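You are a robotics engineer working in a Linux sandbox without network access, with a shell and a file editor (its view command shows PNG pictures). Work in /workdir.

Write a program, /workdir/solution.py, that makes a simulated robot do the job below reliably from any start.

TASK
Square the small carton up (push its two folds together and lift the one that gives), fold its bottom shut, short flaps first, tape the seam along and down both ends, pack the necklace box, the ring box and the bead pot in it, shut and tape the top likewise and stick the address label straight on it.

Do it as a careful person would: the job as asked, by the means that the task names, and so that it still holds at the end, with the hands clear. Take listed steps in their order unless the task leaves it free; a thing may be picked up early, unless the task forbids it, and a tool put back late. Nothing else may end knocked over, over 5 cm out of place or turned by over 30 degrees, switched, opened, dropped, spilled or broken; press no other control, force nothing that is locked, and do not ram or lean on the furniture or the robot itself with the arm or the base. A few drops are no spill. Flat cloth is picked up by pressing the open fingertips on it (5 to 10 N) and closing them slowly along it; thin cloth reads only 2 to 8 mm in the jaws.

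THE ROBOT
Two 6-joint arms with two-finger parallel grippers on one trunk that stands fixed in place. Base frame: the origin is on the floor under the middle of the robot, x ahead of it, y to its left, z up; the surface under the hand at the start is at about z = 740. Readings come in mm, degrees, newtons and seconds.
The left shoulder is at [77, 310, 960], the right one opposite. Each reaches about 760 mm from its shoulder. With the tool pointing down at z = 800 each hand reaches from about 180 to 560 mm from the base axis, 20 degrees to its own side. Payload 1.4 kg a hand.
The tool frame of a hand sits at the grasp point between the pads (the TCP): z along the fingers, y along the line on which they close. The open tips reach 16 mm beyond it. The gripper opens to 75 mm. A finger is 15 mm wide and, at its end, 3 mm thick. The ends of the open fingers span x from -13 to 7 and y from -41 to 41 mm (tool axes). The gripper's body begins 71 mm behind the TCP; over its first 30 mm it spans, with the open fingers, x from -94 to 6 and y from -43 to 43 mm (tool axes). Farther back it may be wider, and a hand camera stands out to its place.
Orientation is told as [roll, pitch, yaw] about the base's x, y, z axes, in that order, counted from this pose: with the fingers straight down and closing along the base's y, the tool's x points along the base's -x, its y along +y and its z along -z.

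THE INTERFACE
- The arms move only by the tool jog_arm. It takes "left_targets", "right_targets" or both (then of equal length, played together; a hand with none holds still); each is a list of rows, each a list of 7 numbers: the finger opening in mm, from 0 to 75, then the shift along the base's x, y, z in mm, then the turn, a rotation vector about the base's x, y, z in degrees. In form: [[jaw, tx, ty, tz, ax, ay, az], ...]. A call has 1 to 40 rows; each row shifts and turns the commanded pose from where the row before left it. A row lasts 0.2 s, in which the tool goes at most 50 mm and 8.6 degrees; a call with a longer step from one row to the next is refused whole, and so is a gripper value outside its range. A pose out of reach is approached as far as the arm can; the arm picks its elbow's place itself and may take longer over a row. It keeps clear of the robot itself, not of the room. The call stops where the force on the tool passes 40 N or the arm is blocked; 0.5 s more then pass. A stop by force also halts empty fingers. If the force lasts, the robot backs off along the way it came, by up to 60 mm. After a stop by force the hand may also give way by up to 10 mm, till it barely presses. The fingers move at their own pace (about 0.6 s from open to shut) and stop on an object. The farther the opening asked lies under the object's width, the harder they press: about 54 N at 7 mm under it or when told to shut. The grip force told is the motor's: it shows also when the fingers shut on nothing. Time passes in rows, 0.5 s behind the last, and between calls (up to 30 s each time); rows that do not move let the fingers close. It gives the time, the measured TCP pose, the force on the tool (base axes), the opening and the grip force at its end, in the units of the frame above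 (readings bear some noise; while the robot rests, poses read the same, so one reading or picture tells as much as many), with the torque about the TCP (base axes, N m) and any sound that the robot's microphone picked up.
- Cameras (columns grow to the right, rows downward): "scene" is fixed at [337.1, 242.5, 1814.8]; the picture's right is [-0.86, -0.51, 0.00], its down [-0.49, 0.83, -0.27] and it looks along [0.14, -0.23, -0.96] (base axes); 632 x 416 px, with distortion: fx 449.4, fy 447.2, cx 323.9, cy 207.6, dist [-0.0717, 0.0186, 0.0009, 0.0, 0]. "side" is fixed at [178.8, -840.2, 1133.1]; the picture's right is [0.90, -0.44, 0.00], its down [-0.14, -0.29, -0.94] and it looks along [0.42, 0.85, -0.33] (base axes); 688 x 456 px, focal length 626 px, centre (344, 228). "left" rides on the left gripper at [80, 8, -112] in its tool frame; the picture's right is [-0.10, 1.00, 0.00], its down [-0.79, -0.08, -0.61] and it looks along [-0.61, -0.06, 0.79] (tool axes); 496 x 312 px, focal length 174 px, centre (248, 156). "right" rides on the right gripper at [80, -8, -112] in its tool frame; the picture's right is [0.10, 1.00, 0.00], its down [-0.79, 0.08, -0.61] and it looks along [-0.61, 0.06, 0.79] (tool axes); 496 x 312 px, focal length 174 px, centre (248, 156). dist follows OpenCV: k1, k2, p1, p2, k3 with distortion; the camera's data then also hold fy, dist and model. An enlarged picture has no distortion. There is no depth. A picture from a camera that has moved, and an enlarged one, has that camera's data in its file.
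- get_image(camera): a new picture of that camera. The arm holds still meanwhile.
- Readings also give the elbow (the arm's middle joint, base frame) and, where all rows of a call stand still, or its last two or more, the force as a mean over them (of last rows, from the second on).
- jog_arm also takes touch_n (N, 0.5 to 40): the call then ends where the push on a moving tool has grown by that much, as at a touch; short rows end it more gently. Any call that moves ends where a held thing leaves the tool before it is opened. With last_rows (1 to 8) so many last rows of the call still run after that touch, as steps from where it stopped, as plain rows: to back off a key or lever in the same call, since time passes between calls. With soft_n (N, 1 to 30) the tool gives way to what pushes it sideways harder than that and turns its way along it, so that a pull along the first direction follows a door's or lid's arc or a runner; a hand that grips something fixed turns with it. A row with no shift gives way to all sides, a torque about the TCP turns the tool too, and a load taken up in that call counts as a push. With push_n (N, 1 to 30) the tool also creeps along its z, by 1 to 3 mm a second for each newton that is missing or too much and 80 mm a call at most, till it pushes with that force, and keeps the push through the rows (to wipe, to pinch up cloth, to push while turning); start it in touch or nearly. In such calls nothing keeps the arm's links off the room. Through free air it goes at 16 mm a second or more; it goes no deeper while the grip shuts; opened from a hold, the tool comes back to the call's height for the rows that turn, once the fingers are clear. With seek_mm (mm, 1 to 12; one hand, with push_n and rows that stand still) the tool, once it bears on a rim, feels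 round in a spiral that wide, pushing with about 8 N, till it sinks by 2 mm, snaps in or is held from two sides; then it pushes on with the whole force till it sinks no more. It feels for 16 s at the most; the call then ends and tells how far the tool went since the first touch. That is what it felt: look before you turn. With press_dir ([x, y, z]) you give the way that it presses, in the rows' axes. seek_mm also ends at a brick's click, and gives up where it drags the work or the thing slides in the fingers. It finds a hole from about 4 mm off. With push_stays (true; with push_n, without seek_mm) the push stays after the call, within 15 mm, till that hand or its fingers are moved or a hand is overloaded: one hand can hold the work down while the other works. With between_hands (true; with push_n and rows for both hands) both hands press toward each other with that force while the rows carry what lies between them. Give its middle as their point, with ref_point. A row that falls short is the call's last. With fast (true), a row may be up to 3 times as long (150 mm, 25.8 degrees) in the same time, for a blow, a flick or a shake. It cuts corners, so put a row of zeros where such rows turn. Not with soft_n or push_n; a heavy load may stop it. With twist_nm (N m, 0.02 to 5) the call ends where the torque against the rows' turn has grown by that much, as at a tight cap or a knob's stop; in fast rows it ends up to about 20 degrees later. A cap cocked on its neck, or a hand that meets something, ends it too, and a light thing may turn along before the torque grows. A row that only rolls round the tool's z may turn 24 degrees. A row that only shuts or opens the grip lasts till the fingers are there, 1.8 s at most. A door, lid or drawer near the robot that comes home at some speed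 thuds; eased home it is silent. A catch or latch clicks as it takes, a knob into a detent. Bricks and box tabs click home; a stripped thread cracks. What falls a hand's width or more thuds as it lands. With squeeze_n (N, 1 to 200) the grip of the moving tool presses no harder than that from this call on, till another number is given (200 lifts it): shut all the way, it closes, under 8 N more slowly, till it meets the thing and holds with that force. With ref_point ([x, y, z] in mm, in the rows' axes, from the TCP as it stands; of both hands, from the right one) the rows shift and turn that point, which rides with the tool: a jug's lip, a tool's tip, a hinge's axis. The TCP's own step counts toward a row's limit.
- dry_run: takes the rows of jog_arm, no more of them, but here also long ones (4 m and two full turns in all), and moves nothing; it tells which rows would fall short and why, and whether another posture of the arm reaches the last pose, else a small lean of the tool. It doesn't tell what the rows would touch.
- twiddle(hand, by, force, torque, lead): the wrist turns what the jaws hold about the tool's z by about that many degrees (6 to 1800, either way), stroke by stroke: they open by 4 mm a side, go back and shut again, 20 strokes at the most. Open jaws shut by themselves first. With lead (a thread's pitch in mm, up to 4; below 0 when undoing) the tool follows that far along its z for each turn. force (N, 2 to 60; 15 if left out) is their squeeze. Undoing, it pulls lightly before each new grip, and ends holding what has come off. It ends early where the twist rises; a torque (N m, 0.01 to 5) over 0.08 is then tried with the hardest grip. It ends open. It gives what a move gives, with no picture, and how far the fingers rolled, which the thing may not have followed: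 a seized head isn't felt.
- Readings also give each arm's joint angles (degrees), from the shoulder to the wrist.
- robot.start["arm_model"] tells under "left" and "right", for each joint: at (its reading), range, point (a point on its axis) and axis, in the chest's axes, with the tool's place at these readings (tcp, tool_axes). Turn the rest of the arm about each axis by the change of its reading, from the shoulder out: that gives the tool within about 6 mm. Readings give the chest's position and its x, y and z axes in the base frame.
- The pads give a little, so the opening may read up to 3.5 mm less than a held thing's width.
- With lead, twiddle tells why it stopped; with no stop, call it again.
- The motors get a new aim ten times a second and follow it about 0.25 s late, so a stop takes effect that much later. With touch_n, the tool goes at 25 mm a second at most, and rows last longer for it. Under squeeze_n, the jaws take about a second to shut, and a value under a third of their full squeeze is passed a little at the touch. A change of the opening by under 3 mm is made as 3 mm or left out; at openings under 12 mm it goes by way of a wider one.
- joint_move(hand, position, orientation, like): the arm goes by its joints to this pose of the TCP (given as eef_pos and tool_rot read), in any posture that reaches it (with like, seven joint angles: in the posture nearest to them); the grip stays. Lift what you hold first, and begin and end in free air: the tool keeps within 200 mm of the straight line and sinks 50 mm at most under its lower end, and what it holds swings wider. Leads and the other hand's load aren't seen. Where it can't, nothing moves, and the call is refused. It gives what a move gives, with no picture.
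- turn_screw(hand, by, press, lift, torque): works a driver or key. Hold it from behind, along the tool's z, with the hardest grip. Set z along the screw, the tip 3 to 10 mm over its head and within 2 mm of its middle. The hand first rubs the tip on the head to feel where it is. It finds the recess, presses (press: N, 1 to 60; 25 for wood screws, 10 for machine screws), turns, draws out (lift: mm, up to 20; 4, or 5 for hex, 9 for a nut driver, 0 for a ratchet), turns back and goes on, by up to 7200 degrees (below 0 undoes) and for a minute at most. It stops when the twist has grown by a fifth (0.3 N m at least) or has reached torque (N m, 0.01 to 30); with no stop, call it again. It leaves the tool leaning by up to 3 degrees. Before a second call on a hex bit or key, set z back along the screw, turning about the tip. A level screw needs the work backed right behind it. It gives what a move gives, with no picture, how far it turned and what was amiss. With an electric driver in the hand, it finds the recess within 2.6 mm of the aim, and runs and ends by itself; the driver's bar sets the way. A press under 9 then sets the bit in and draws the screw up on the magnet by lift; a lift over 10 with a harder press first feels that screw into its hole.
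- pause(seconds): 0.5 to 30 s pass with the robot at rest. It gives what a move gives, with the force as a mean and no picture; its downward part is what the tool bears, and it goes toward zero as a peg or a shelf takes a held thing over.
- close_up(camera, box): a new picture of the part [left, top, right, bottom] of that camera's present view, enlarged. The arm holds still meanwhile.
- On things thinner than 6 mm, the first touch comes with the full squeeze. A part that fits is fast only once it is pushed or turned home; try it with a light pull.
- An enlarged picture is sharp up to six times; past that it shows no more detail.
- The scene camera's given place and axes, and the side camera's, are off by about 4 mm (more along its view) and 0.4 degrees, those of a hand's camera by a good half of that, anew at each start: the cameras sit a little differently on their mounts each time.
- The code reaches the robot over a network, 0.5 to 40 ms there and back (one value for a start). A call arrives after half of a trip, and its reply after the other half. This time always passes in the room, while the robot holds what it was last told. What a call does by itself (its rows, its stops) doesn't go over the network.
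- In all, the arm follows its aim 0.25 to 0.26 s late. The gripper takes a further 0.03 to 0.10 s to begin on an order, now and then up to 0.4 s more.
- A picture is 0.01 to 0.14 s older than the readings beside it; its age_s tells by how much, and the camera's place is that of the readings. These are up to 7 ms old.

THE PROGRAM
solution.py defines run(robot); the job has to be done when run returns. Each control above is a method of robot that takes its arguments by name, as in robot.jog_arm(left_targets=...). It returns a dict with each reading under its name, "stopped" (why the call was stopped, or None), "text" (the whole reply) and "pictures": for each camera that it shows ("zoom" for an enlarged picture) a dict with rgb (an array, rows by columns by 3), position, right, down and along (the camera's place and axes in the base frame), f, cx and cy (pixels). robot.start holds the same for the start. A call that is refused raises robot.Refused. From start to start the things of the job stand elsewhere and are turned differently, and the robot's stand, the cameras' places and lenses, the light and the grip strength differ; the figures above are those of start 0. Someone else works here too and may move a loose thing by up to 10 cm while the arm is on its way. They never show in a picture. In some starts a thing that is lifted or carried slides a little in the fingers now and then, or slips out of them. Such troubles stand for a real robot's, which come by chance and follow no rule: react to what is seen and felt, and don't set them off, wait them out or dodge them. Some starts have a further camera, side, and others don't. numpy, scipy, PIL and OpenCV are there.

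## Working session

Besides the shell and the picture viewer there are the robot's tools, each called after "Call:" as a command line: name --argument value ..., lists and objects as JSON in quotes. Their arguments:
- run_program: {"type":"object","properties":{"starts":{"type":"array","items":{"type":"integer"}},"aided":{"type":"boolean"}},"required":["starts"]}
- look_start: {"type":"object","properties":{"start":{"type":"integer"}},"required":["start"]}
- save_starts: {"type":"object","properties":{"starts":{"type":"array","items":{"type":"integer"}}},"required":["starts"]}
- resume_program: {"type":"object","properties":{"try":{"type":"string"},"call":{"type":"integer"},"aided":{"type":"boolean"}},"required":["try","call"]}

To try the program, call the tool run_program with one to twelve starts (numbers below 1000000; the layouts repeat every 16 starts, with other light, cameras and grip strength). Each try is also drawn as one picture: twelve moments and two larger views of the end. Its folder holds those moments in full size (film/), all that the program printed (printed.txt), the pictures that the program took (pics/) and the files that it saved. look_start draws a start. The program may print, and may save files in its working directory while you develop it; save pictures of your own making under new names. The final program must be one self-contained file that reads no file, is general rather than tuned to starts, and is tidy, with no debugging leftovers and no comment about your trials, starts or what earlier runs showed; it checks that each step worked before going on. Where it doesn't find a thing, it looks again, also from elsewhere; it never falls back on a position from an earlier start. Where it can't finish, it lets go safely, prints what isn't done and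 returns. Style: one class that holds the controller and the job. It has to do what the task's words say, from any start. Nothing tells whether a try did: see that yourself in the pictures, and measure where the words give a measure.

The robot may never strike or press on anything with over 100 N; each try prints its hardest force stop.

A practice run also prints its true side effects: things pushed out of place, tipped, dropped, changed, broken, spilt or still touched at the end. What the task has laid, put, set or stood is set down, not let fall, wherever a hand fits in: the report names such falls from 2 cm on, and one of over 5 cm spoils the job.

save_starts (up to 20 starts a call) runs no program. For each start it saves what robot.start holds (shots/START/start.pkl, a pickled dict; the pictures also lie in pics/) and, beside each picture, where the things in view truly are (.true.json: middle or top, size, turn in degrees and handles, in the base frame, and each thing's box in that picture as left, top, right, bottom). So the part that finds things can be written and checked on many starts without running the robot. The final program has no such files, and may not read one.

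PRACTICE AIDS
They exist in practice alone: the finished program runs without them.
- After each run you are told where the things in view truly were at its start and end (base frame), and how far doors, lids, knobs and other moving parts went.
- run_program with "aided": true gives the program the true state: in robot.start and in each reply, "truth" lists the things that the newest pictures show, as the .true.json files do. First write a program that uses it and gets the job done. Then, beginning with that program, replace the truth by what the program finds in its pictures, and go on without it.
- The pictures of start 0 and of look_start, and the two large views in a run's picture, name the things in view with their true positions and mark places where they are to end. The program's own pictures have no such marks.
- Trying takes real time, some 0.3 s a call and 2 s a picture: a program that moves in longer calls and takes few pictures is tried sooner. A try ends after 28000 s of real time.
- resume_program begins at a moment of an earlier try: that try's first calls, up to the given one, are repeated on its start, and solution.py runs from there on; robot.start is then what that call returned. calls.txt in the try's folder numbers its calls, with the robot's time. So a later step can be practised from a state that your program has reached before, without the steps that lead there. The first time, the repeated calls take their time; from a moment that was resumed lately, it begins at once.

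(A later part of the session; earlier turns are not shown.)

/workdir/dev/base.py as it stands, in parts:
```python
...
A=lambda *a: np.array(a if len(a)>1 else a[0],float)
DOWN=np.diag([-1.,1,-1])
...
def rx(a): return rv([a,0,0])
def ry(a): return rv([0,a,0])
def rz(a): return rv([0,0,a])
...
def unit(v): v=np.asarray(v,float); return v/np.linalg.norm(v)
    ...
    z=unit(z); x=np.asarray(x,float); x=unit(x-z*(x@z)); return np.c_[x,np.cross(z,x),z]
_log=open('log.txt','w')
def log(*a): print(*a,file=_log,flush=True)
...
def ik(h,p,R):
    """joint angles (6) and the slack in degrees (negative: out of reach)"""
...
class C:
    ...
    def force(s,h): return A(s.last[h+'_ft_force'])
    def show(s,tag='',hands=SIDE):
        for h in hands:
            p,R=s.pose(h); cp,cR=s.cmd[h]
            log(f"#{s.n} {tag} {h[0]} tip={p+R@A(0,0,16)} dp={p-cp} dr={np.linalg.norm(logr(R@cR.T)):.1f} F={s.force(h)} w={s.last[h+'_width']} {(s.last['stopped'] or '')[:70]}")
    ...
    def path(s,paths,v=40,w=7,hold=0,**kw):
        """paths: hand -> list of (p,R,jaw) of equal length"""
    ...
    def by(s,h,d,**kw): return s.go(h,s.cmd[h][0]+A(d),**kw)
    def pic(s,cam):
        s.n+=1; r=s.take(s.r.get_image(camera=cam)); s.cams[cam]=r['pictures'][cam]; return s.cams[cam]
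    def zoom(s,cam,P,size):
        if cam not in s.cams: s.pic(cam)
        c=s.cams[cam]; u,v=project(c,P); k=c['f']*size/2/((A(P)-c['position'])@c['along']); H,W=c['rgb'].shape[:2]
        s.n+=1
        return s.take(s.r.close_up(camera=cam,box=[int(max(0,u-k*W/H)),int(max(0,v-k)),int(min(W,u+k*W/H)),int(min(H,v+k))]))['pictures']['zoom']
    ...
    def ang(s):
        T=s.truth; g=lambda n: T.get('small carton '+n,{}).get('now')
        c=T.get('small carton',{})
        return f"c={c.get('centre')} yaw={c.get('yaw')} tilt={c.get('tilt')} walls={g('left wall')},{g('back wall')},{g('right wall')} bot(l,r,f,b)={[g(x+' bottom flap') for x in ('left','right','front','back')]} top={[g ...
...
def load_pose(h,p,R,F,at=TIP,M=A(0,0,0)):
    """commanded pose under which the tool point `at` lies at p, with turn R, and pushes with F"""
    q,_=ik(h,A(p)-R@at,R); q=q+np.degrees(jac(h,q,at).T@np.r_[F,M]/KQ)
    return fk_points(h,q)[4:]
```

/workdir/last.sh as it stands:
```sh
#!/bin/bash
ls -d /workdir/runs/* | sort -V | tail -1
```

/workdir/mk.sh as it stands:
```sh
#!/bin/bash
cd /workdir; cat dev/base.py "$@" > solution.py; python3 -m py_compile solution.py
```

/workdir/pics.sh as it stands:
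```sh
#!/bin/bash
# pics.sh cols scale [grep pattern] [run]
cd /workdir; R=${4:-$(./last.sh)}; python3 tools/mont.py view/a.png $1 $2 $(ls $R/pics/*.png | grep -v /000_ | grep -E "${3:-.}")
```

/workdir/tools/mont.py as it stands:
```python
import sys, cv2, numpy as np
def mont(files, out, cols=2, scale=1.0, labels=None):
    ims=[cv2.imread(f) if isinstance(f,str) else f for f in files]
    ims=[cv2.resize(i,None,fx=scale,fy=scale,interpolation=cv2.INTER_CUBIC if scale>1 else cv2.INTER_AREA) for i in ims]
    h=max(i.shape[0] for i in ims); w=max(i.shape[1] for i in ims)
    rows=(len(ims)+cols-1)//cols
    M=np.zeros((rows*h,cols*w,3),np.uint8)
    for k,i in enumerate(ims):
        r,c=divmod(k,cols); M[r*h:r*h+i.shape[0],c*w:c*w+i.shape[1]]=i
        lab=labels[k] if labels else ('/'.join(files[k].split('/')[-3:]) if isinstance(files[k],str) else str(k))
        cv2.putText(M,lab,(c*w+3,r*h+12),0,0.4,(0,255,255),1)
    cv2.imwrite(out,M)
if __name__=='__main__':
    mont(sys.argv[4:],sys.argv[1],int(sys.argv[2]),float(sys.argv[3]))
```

```bash
cd /workdir && cat $(./last.sh)/log.txt | cut -c1-200; ./pics.sh 3 0.8 zoom
```

```text
#2 above l tip=[438.4  -5.4 755.8] dp=[0.3 1.6 3.8] dr=0.3 F=[ 2.  -1.2 -0.9] w=0.0 
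#2 above r tip=[ 438.8 -376.9  755.3] dp=[0.7 0.2 3.3] dr=0.3 F=[ 0.4 -0.6  0.1] w=0.0 
#3 down l tip=[434.    0.5 742.4] dp=[ 8.1 -7.9 25.5] dr=2.9 F=[-0.1  2.4  8.8] w=0.0 
#3 down r tip=[ 435.1 -375.5  741.9] dp=[2.2 0.7 6.3] dr=0.8 F=[ 1.4 -0.5  3.3] w=0.0 
#4 in l tip=[433.3  -1.8 742.5] dp=[ 5.9 14.5 21. ] dr=1.1 F=[0.2 4.9 9.3] w=0.0 
#4 in r tip=[ 435.7 -370.6  741.7] dp=[  4.7 -16.4   6.6] dr=3.4 F=[-0.7 -3.1  2.6] w=0.0 
#5 in l tip=[433.9 -23.4 743.6] dp=[ 3.2 27.5  6. ] dr=5.5 F=[-3.   9.8  6.7] w=0.0 
#5 in r tip=[ 436.1 -361.6  741.6] dp=[  9.1 -38.3   4.4] dr=8.8 F=[ 0.1 -6.9  3.3] w=0.0 
#8 F8 l tip=[434.  -23.2 743.7] dp=[ 4.2 26.4  8.3] dr=4.8 F=[-0.9  7.7  6.8] w=0.0 
#8 F8 r tip=[ 433.9 -361.2  747.3] dp=[  4.  -37.8  -5.3] dr=8.6 F=[ 0.4 -7.6  0.2] w=0.0 
c=[438.0, -121.0, 743.0] yaw=-91.0 tilt=1 walls=2.0,178.0,2.0 bot(l,r,f,b)=[0.0, -0.0, 0.0, 0.0] top=[0.0, -0.0, 0.0, 0.0]
#10 F12 l tip=[433.4 -24.3 744.3] dp=[ 3.6 46.8 -2.1] dr=9.1 F=[ 0.8 11.2  8.1] w=0.0 
#10 F12 r tip=[ 434.  -359.6  749.4] dp=[  9.6 -56.4  -4.2] dr=12.9 F=[ -0.4 -10.9   0.2] w=0.0 
c=[439.0, -121.0, 744.0] yaw=-91.0 tilt=1 walls=2.0,178.0,2.0 bot(l,r,f,b)=[0.0, -0.0, 0.0, 0.0] top=[0.0, -0.0, 0.0, 0.0]
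#12 F16 l tip=[433.3 -25.7 744.9] dp=[  4.6  66.2 -13.6] dr=13.4 F=[ 0.6 14.2  8.8] w=0.0 
#12 F16 r tip=[ 433.  -357.8  749.7] dp=[ 14.8 -74.5  -6.1] dr=16.8 F=[  1.2 -15.2  -0.1] w=0.0 
c=[439.0, -120.0, 744.0] yaw=-91.0 tilt=1 walls=2.0,178.0,2.0 bot(l,r,f,b)=[0.0, -0.0, 0.0, 0.0] top=[0.0, -0.0, 0.0, 0.0]
#14 F20 l tip=[433.2 -26.9 745. ] dp=[  7.1  85.  -26.5] dr=17.7 F=[-0.7 18.9  8.1] w=0.0 
#14 F20 r tip=[ 432.4 -356.5  749.7] dp=[ 21.  -92.4  -9.4] dr=21.1 F=[ -0.3 -18.5   0.4] w=0.0 
c=[438.0, -120.0, 744.0] yaw=-91.0 tilt=1 walls=2.0,178.0,2.0 bot(l,r,f,b)=[0.0, -0.0, 0.0, 0.0] top=[0.0, -0.0, 0.0, 0.0]
#16 F24 l tip=[432.7 -28.1 745.8] dp=[ 10.5 102.9 -39.7] dr=22.2 F=[-0.1 21.8  7.7] w=0.0 
#16 F24 r tip=[ 432.6 -354.7  750.2] dp=[  28.4 -109.2  -13.3] dr=25.4 F=[ -1.1 -22.2   0.9] w=0.0 
c=[439.0, -120.0, 742.0] yaw=-91.0 tilt=0 walls=5.5,174.5,5.5 bot(l,r,f,b)=[0.0, -0.0, 0.0, 0.0] top=[0.0, -0.0, 0.0, 0.0]
```

View /workdir/view/a.png

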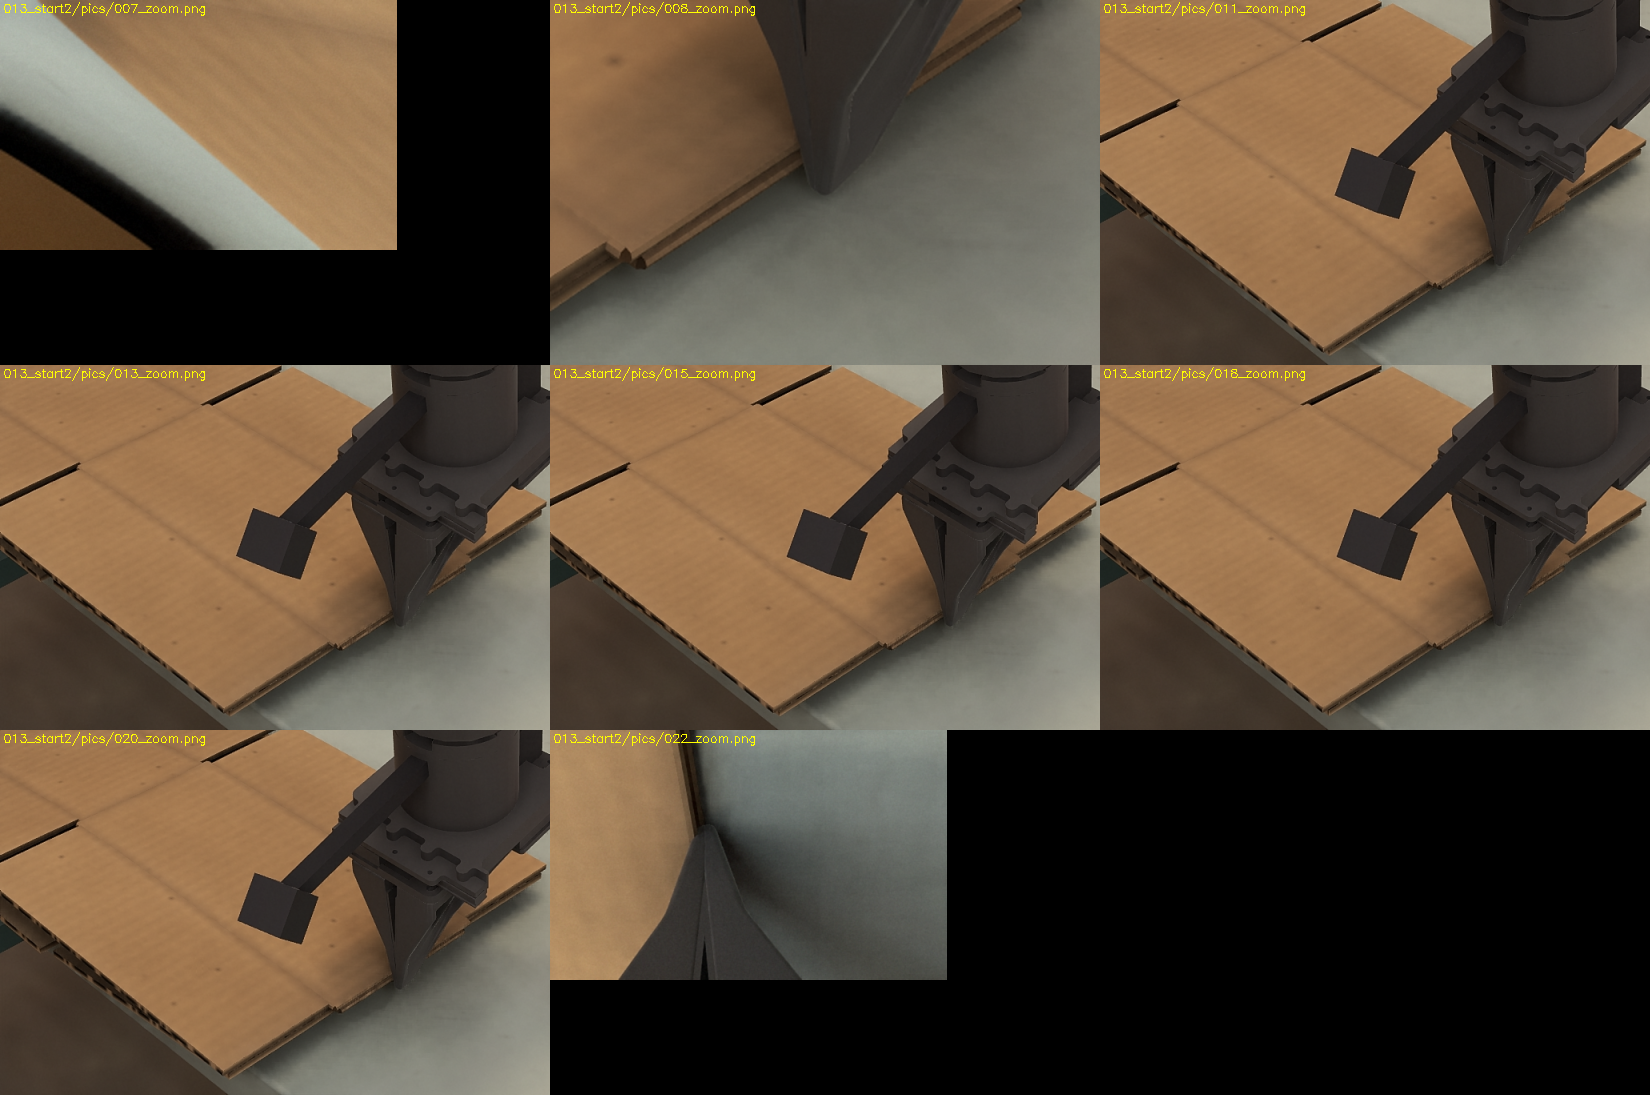

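```bash
cd /workdir && cat > dev/e6.py <<'E'
def run(robot):
    c=C(robot); t=c.truth['small carton']; o=A(t['centre']); Q=rz(t['yaw']+90); ex=Q@A(0,-1,0); o[2]=740
    RL=Q@ry(-5)@rx(-35)@DOWN; RR=Q@ry(-15)@rx(2)@DOWN
    a=o-ex*115; b=o+ex*255
    def both(a,b,Fa,Fb,tag='',v=15,hold=0,RL=RL,RR=RR):
        c.path({'left':[(*load_pose('left',a,RL,Fa),0)],'right':[(*load_pose('right',b,RR,Fb),0)]},v=v,w=4,hold=hold)
        if tag: c.show(tag)
    both(a+Z*100,b+Z*100,0*Z,0*Z,v=40); both(a+Z*12,b+Z*12,0*Z,0*Z)
    both(a+Z*0,b+Z*0,-5*Z,-2*Z,'down')
    a=o-ex*101+Z*1; b=o+ex*243+Z*0
    both(a,b,ex*8-Z*5,-ex*8-Z*1,'in',v=6)
    for F,hgt in ((12,14),(16,14),(20,14),(24,14),(27,14)):
        d=ex*np.sqrt(344**2-hgt**2)+Z*hgt; u=unit(d)
        both(a,a+d,u*F-Z*(6+F*.1),-u*F+Z*.4,f'F{F}',v=8,hold=2); c.zoom('side',o+ex*150,200); log(c.ang())
        if c.truth['small carton back wall']['now']<176 or abs(c.force('left')[1])<4: break
    for th,F in ((10,14),(16,8),(25,5),(40,3),(60,2),(80,2),(90,2)):
        t=np.radians(th); d=ex*(204+140*np.cos(t))+Z*(140*np.sin(t)-3); u=unit(d)
        both(a,a+d,u*F-Z*6,-u*F,f'th{th}',v=8,RR=Q@ry(-15)@rx(2-th*.1)@DOWN); c.zoom('side',o+ex*80+Z*50,350); log(c.ang())
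    c.by('right',ex*60); c.zoom('side',o+ex*80+Z*50,350); log(c.ang())
    robot.pause(seconds=10); c.pic('scene'); log(c.ang())
E
./mk.sh dev/e6.py
```

```text
(no output)
```

Call:
run_program --starts '[2]' --aided true

```text
start 2: the program ran to its end; ended at 36 s after 28 calls; force stops 0; side effects: order carton right is still touched; order carton left is still touched; picture: runs/014_start2/film.png
truly, at the start (base frame, mm): small carton middle [438.0, -122.0, 742.0], turned -90.0 degrees; necklace box middle [497.0, 101.0, 753.0], turned 110.0 degrees; small carton inside top [394.0, -122.0, 813.0], turned -90.0 degrees; ring box middle [560.0, 265.0, 758.0], turned 19.0 degrees; bead pot middle [370.0, 194.0, 767.0], turned -110.0 degrees; address label middle [660.0, 131.0, 815.0], turned -120.0 degrees; small carton left bottom flap middle [356.0, -91.0, 748.0], turned to 0.0 degrees (shut 90.0, open 0.0); small carton front bottom flap middle [352.0, -122.0, 742.0], turned to 0.0 degrees (shut 90.0, open 0.0); small carton left wall middle [439.0, -92.0, 748.0], turned to 2.0 degrees (shut 90.0, open 0.0); small carton back bottom flap middle [351.0, -261.0, 751.0], turned to 0.0 degrees (shut 90.0, open 0.0); small carton right bottom flap middle [355.0, -292.0, 744.0], turned to -0.0 degrees (shut 90.0, open 0.0); small carton back wall middle [437.0, -262.0, 751.0], turned to 178.0 degrees (shut 90.0, open 0.0); small carton left top flap middle [521.0, -93.0, 748.0], turned to 0.0 degrees (shut 90.0, open 0.0); small carton right wall middle [437.0, -293.0, 744.0], turned to 2.0 degrees (shut 90.0, open 0.0); small carton front top flap middle [525.0, -123.0, 742.0], turned to 0.0 degrees (shut 90.0, open 0.0); small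 carton back top flap middle [524.0, -263.0, 751.0], turned to 0.0 degrees (shut 90.0, open 0.0)
truly, at the end (base frame, mm): small carton middle [440.0, -122.0, 745.0], turned -92.0 degrees; necklace box middle [497.0, 101.0, 753.0], turned 110.0 degrees; small carton inside top [396.0, -120.0, 817.0], turned -92.0 degrees; ring box middle [560.0, 265.0, 758.0], turned 19.0 degrees; bead pot middle [370.0, 194.0, 767.0], turned -110.0 degrees; address label middle [660.0, 131.0, 815.0], turned -120.0 degrees; small carton left wall middle [443.0, -46.0, 811.0], turned to 67.6 degrees (shut 90.0, open 0.0); small carton right wall middle [437.0, -249.0, 814.0], turned to 67.6 degrees (shut 90.0, open 0.0); small carton left bottom flap middle [360.0, -44.0, 811.0], turned to 0.0 degrees (shut 90.0, open 0.0); small carton back wall middle [440.0, -173.0, 879.0], turned to 112.4 degrees (shut 90.0, open 0.0); small carton right bottom flap middle [355.0, -247.0, 814.0], turned to -0.0 degrees (shut 90.0, open 0.0); small carton left top flap middle [525.0, -48.0, 810.0], turned to 0.0 degrees (shut 90.0, open 0.0); small carton right top flap middle [519.0, -252.0, 813.0], turned to -0.0 degrees (shut 90.0, open 0.0); small carton back bottom flap middle [353.0, -170.0, 880.0], turned to 0.0 degrees (shut 90.0, open 0.0); small carton front bottom flap middle [354.0, -120.0, 746.0], turned to 0.0 degrees (shut 90.0, open 0.0); small carton back top flap middle [526.0, -175.0, 879.0], turned to 0.0 degrees (shut 90.0, open 0.0)
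truly, parts that move: small carton left bottom flap turns from 90 (shut) to 0 (open) degrees: 0 at the start, 0 to 0 on the way, 0 at the end; small carton front bottom flap turns from 90 (shut) to 0 (open) degrees: 0 at the start, 0 to 0 on the way, 0 at the end; small carton left wall turns from 90 (shut) to 0 (open) degrees: 2 at the start, 2 to 88.8 on the way, 67.6 at the end; small carton back bottom flap turns from 90 (shut) to 0 (open) degrees: 0 at the start, 0 to 0 on the way, 0 at the end; small carton right bottom flap turns from 90 (shut) to 0 (open) degrees: -0 at the start, -0 to -0 on the way, -0 at the end; small carton back wall turns from 90 (shut) to 0 (open) degrees: 178 at the start, 91.2 to 178 on the way, 112.4 at the end; small carton left top flap turns from 90 (shut) to 0 (open) degrees: 0 at the start, 0 to 0 on the way, 0 at the end; small carton right wall turns from 90 (shut) to 0 (open) degrees: 2 at the start, 2 to 88.8 on the way, 67.6 at the end
```

```bash
cd /workdir && cat $(./last.sh)/log.txt | cut -c1-130; ./pics.sh 4 0.6 zoom
```

```text
#3 down l tip=[435.1  -0.3 743.5] dp=[ 7.7 -7.  25.4] dr=2.9 F=[-0.9  1.7  7.1] w=0.0 
#3 down r tip=[ 433.7 -376.5  741.3] dp=[ 0.9 -0.4  5.7] dr=0.4 F=[-3.   0.8  6. ] w=0.0 
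#4 in l tip=[431.6 -22.2 745. ] dp=[ 2.6 21.7  5.1] dr=3.5 F=[-2.4  9.3  8.6] w=0.0 
#4 in r tip=[ 434.9 -361.5  741.5] dp=[  7.9 -38.4   4.3] dr=8.0 F=[-2.8 -7.1  2.1] w=0.0 
#5 F12 l tip=[431.1 -23.5 745.2] dp=[ 5.9 33.6  2. ] dr=6.3 F=[-1.9 12.6  7.6] w=0.0 
#5 F12 r tip=[ 434.5 -359.3  750.6] dp=[ 10.2 -56.3  -4.9] dr=12.4 F=[ -1.  -12.1  -0.2] w=0.0 
c=[439.0, -120.0, 744.0] yaw=-91.0 tilt=1 walls=2.0,178.0,2.0 bot(l,r,f,b)=[0.0, -0.0, 0.0, 0.0] top=[0.0, -0.0, 0.0, 0.0]
#7 F16 l tip=[433.2 -25.1 745.6] dp=[ 9.8 48.7 -8.6] dr=9.9 F=[-0.3 15.2  7.6] w=0.0 
#7 F16 r tip=[ 434.1 -357.8  754.2] dp=[ 16.1 -74.6  -3.4] dr=17.0 F=[  0.2 -15.5   0.4] w=0.0 
c=[439.0, -121.0, 745.0] yaw=-91.0 tilt=2 walls=2.0,178.0,2.0 bot(l,r,f,b)=[0.0, -0.0, 0.0, 0.0] top=[0.0, -0.0, 0.0, 0.0]
#9 F20 l tip=[433.8 -25.8 746.2] dp=[ 13.4  64.  -19.5] dr=13.5 F=[-1.  18.6  8.4] w=0.0 
#9 F20 r tip=[ 433.3 -356.3  753.6] dp=[ 22.  -92.3  -7.3] dr=21.3 F=[  1.1 -18.6   0.7] w=0.0 
c=[439.0, -121.0, 742.0] yaw=-91.0 tilt=0 walls=6.8,173.2,6.8 bot(l,r,f,b)=[0.0, -0.0, 0.0, 0.0] top=[0.0, -0.0, 0.0, 0.0]
#11 th10 l tip=[434.5 -24.1 745.7] dp=[  7.2  45.6 -11.4] dr=9.1 F=[-1.6 12.5  7.4] w=0.0 
#11 th10 r tip=[ 432.7 -357.6  757.8] dp=[ 12.  -66.2  -4.1] dr=14.4 F=[ -0.9 -13.9  -0.2] w=0.0 
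c=[439.0, -121.0, 742.0] yaw=-91.0 tilt=0 walls=8.4,171.6,8.4 bot(l,r,f,b)=[0.0, -0.0, 0.0, 0.0] top=[0.0, -0.0, 0.0, 0.0]
#13 th16 l tip=[435.3 -22.5 744.8] dp=[ 6.5 20.8  5.8] dr=3.3 F=[-1.1  7.7  6.4] w=0.0 
#13 th16 r tip=[ 433.8 -358.3  771.6] dp=[  4.7 -40.   -2.3] dr=7.7 F=[ 1.9 -9.6 -0.6] w=0.0 
c=[439.0, -121.0, 745.0] yaw=-91.0 tilt=2 walls=9.0,171.0,9.0 bot(l,r,f,b)=[0.0, -0.0, 0.0, 0.0] top=[0.0, -0.0, 0.0, 0.0]
#15 th25 l tip=[435.2 -21.7 744.8] dp=[ 6.7  8.  14.2] dr=0.9 F=[-0.2  4.6  6. ] w=0.0 
#15 th25 r tip=[ 434.9 -357.2  791.3] dp=[  2.1 -30.4  -3. ] dr=6.2 F=[-0.2 -5.7  0.3] w=0.0 
c=[439.0, -120.0, 752.0] yaw=-91.0 tilt=6 walls=7.9,172.1,7.9 bot(l,r,f,b)=[0.0, -0.0, 0.0, 0.0] top=[0.0, -0.0, 0.0, 0.0]
#17 th40 l tip=[435.7 -21.  744. ] dp=[ 7.8 -0.8 18.9] dr=2.2 F=[-0.6  3.6  7.3] w=0.0 
#17 th40 r tip=[ 436.  -349.6  825.1] dp=[  0.7 -31.1  -0.5] dr=6.6 F=[ 3.  -7.1  1.1] w=0.0 
c=[440.0, -119.0, 762.0] yaw=-91.0 tilt=12 walls=7.9,172.1,7.9 bot(l,r,f,b)=[0.0, -0.0, 0.0, 0.0] top=[0.0, -0.0, 0.0, 0.0]
#19 th60 l tip=[435.9 -20.5 743.8] dp=[ 8.4 -5.3 21.6] dr=2.9 F=[0.  2.3 6.2] w=0.0 
#19 th60 r tip=[ 437.7 -334.9  865.2] dp=[  1.  -46.9   7.7] dr=10.5 F=[  0.  -10.2   3.4] w=0.0 
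c=[442.0, -116.0, 774.0] yaw=-91.0 tilt=19 walls=7.9,172.1,7.9 bot(l,r,f,b)=[0.0, -0.0, 0.0, 0.0] top=[0.0, -0.0, 0.0, 0.0]
#21 th80 l tip=[435.9 -20.6 743.9] dp=[ 8.  -5.3 21. ] dr=2.8 F=[-0.1  1.6  5.5] w=0.0 
#21 th80 r tip=[ 438.3 -259.8  875.9] dp=[  1.  -18.6   2.4] dr=4.7 F=[ 1.7 -3.3  1.8] w=0.0 
c=[442.0, -123.0, 743.0] yaw=-91.0 tilt=0 walls=75.9,104.1,75.9 bot(l,r,f,b)=[0.0, -0.0, 0.0, 0.0] top=[0.0, -0.0, 0.0, 0.0]
#23 th90 l tip=[436.  -20.5 743.9] dp=[ 7.9 -5.2 20.7] dr=2.8 F=[-0.3  1.2  5.1] w=0.0 
#23 th90 r tip=[ 437.9 -229.6  880.4] dp=[  0.4 -13.1   5. ] dr=2.7 F=[-2.1 -2.5  1.8] w=0.0 
c=[442.0, -123.0, 743.0] yaw=-91.0 tilt=1 walls=88.8,91.2,88.8 bot(l,r,f,b)=[0.0, -0.0, 0.0, 0.0] top=[0.0, -0.0, 0.0, 0.0]
c=[440.0, -122.0, 745.0] yaw=-92.0 tilt=1 walls=67.9,112.1,67.9 bot(l,r,f,b)=[0.0, -0.0, 0.0, 0.0] top=[0.0, -0.0, 0.0, 0.0]
c=[440.0, -122.0, 745.0] yaw=-92.0 tilt=1 walls=67.6,112.4,67.6 bot(l,r,f,b)=[0.0, -0.0, 0.0, 0.0] top=[0.0, -0.0, 0.0, 0.0]
```

View /workdir/view/a.png

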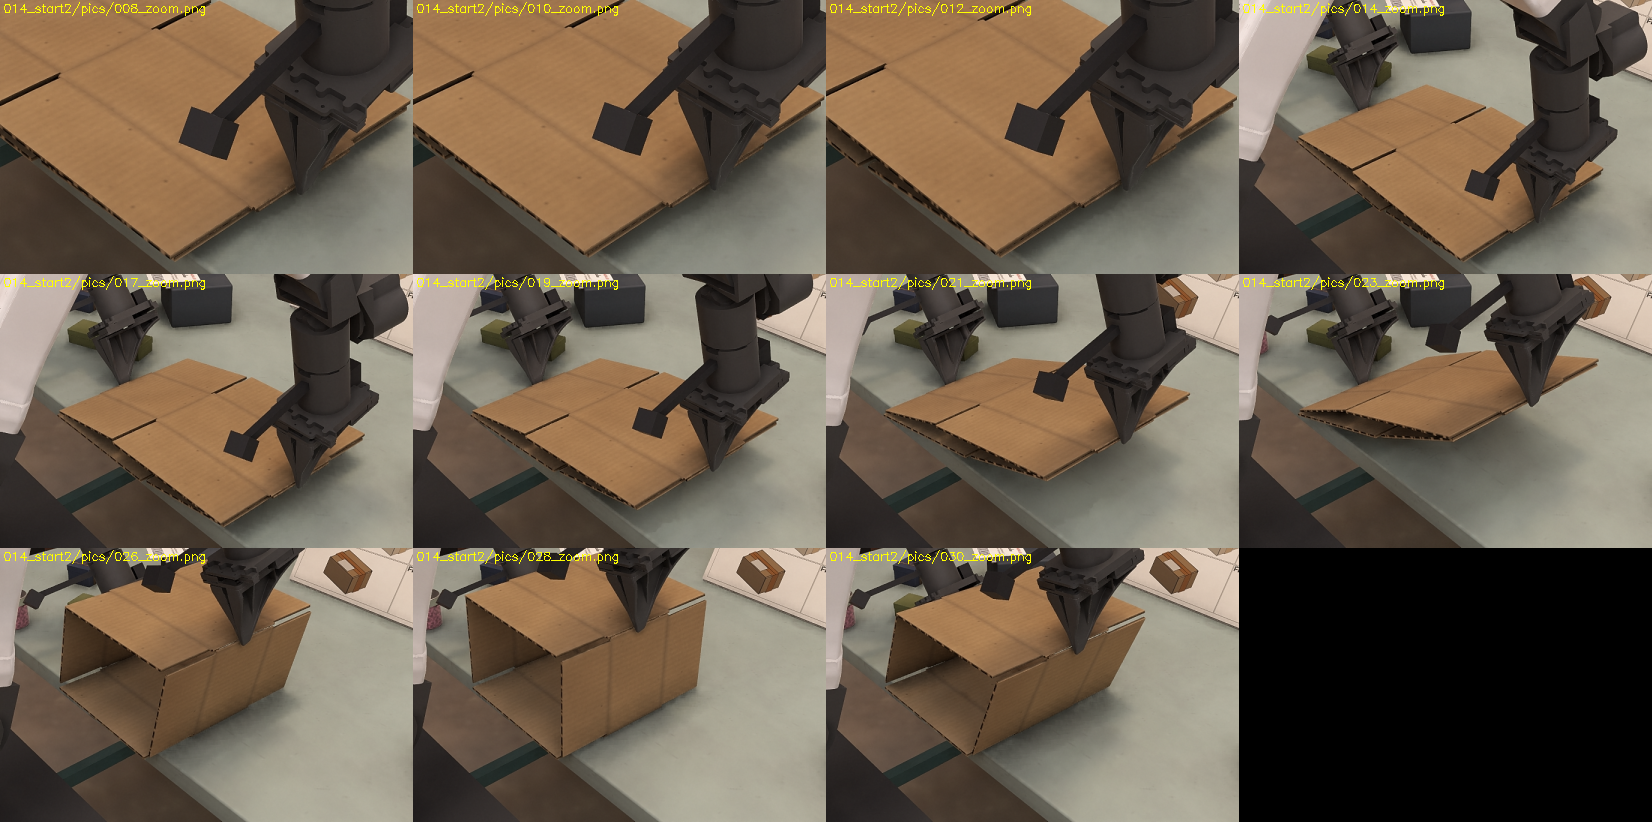

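```bash
cd /workdir && cat > tools/ikstudy.py <<'E'
import sys; sys.path.insert(0,'/workdir')
exec(open('/workdir/dev/base.py').read().replace("open('log.txt','w')","open('/dev/null','w')"))
def grip(beta,flip=False,X=-200):
    b=np.radians(beta); z=A(np.sin(b),np.cos(b),0); y=A(0,0,-1 if flip else 1)
    return A(X,8,35),np.c_[np.cross(y,z),y,z]
def gunR(sx,e):
    Xg=sx*np.cos(np.radians(e))-Z*np.sin(np.radians(e)); Yg=np.cross(Z,sx); return np.c_[Xg,Yg,np.cross(Xg,Yg)]
P=[(112,-55,90),(112,0,88),(100,12,65),(0,12,45),(-100,12,35),(-112,-55,35),(-125,-55,60)]
if __name__=='__main__':
  for top in ((840,),(840,910)):
   for flip in (0,1):
    for beta in (0,15,30,45):
        gp,gR=grip(beta,flip); best=[]
        for yaw in range(-180,180,15):
            sx=rz(yaw)@A(1,0,0)
            for cx in range(380,560,40):
                for cy in range(-300,120,50):
                    s=min(ik('right',A(cx,cy,t+z)+sx*x+gunR(sx,e)@gp,gunR(sx,e)@gR)[1] for x,z,e in P for t in top)
                    best.append((round(s),yaw,cx,cy))
        best.sort(reverse=True); print(top,flip,beta,best[:4])
E
python3 tools/ikstudy.py
```

```text
(840,) 0 0 [(-62, 30, 420, 100), (-62, 30, 380, 100), (-62, 15, 540, 100), (-62, 15, 540, 50)]
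(840,) 0 15 [(3, -15, 420, -250), (-5, 0, 380, -150), (-5, -15, 380, -250), (-6, 0, 420, -150)]
(840,) 0 30 [(-4, -15, 420, -250), (-8, 0, 380, -150), (-8, -15, 500, -150), (-10, -15, 460, -250)]
(840,) 0 45 [(-7, 0, 420, -100), (-7, -15, 460, -200), (-8, -30, 380, -300), (-9, 0, 420, -50)]
(840,) 1 0 [(38, -45, 540, 100), (36, -45, 500, 100), (36, -60, 540, 0), (34, -45, 460, 100)]
(840,) 1 15 [(44, -45, 500, 50), (43, -45, 500, 0), (42, -30, 420, 100), (42, -30, 380, 100)]
(840,) 1 30 [(35, -30, 420, 0), (35, -30, 420, -50), (35, -60, 500, -250), (34, -60, 540, -200)]
(840,) 1 45 [(26, -30, 380, 0), (25, -30, 380, -50), (25, -30, 380, -100), (25, -45, 420, -200)]
(840, 910) 0 0 [(-62, 30, 420, 100), (-62, 30, 380, 100), (-62, 15, 540, 100), (-62, 15, 540, 50)]
(840, 910) 0 15 [(-5, 0, 380, -150), (-10, -30, 380, -300), (-13, 15, 380, -50), (-14, -15, 500, -200)]
(840, 910) 0 30 [(-11, -30, 500, -250), (-13, 0, 420, -50), (-15, 0, 420, 0), (-15, 0, 420, -100)]
(840, 910) 0 45 [(-18, -15, 460, -150), (-18, -30, 460, -300), (-19, 0, 380, -50), (-19, -30, 460, -250)]
(840, 910) 1 0 [(36, -45, 500, 100), (36, -60, 540, 0), (34, -45, 460, 100), (32, -45, 420, 100)]
(840, 910) 1 15 [(42, -30, 380, 100), (42, -60, 540, -100), (41, -45, 460, 0), (40, -45, 460, 50)]
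(840, 910) 1 30 [(30, -30, 380, 0), (29, -30, 380, -50), (29, -60, 500, -150), (29, -60, 460, -250)]
(840, 910) 1 45 [(22, -45, 380, -150), (22, -60, 420, -200), (21, -45, 380, -100), (20, -60, 420, -250)]
```

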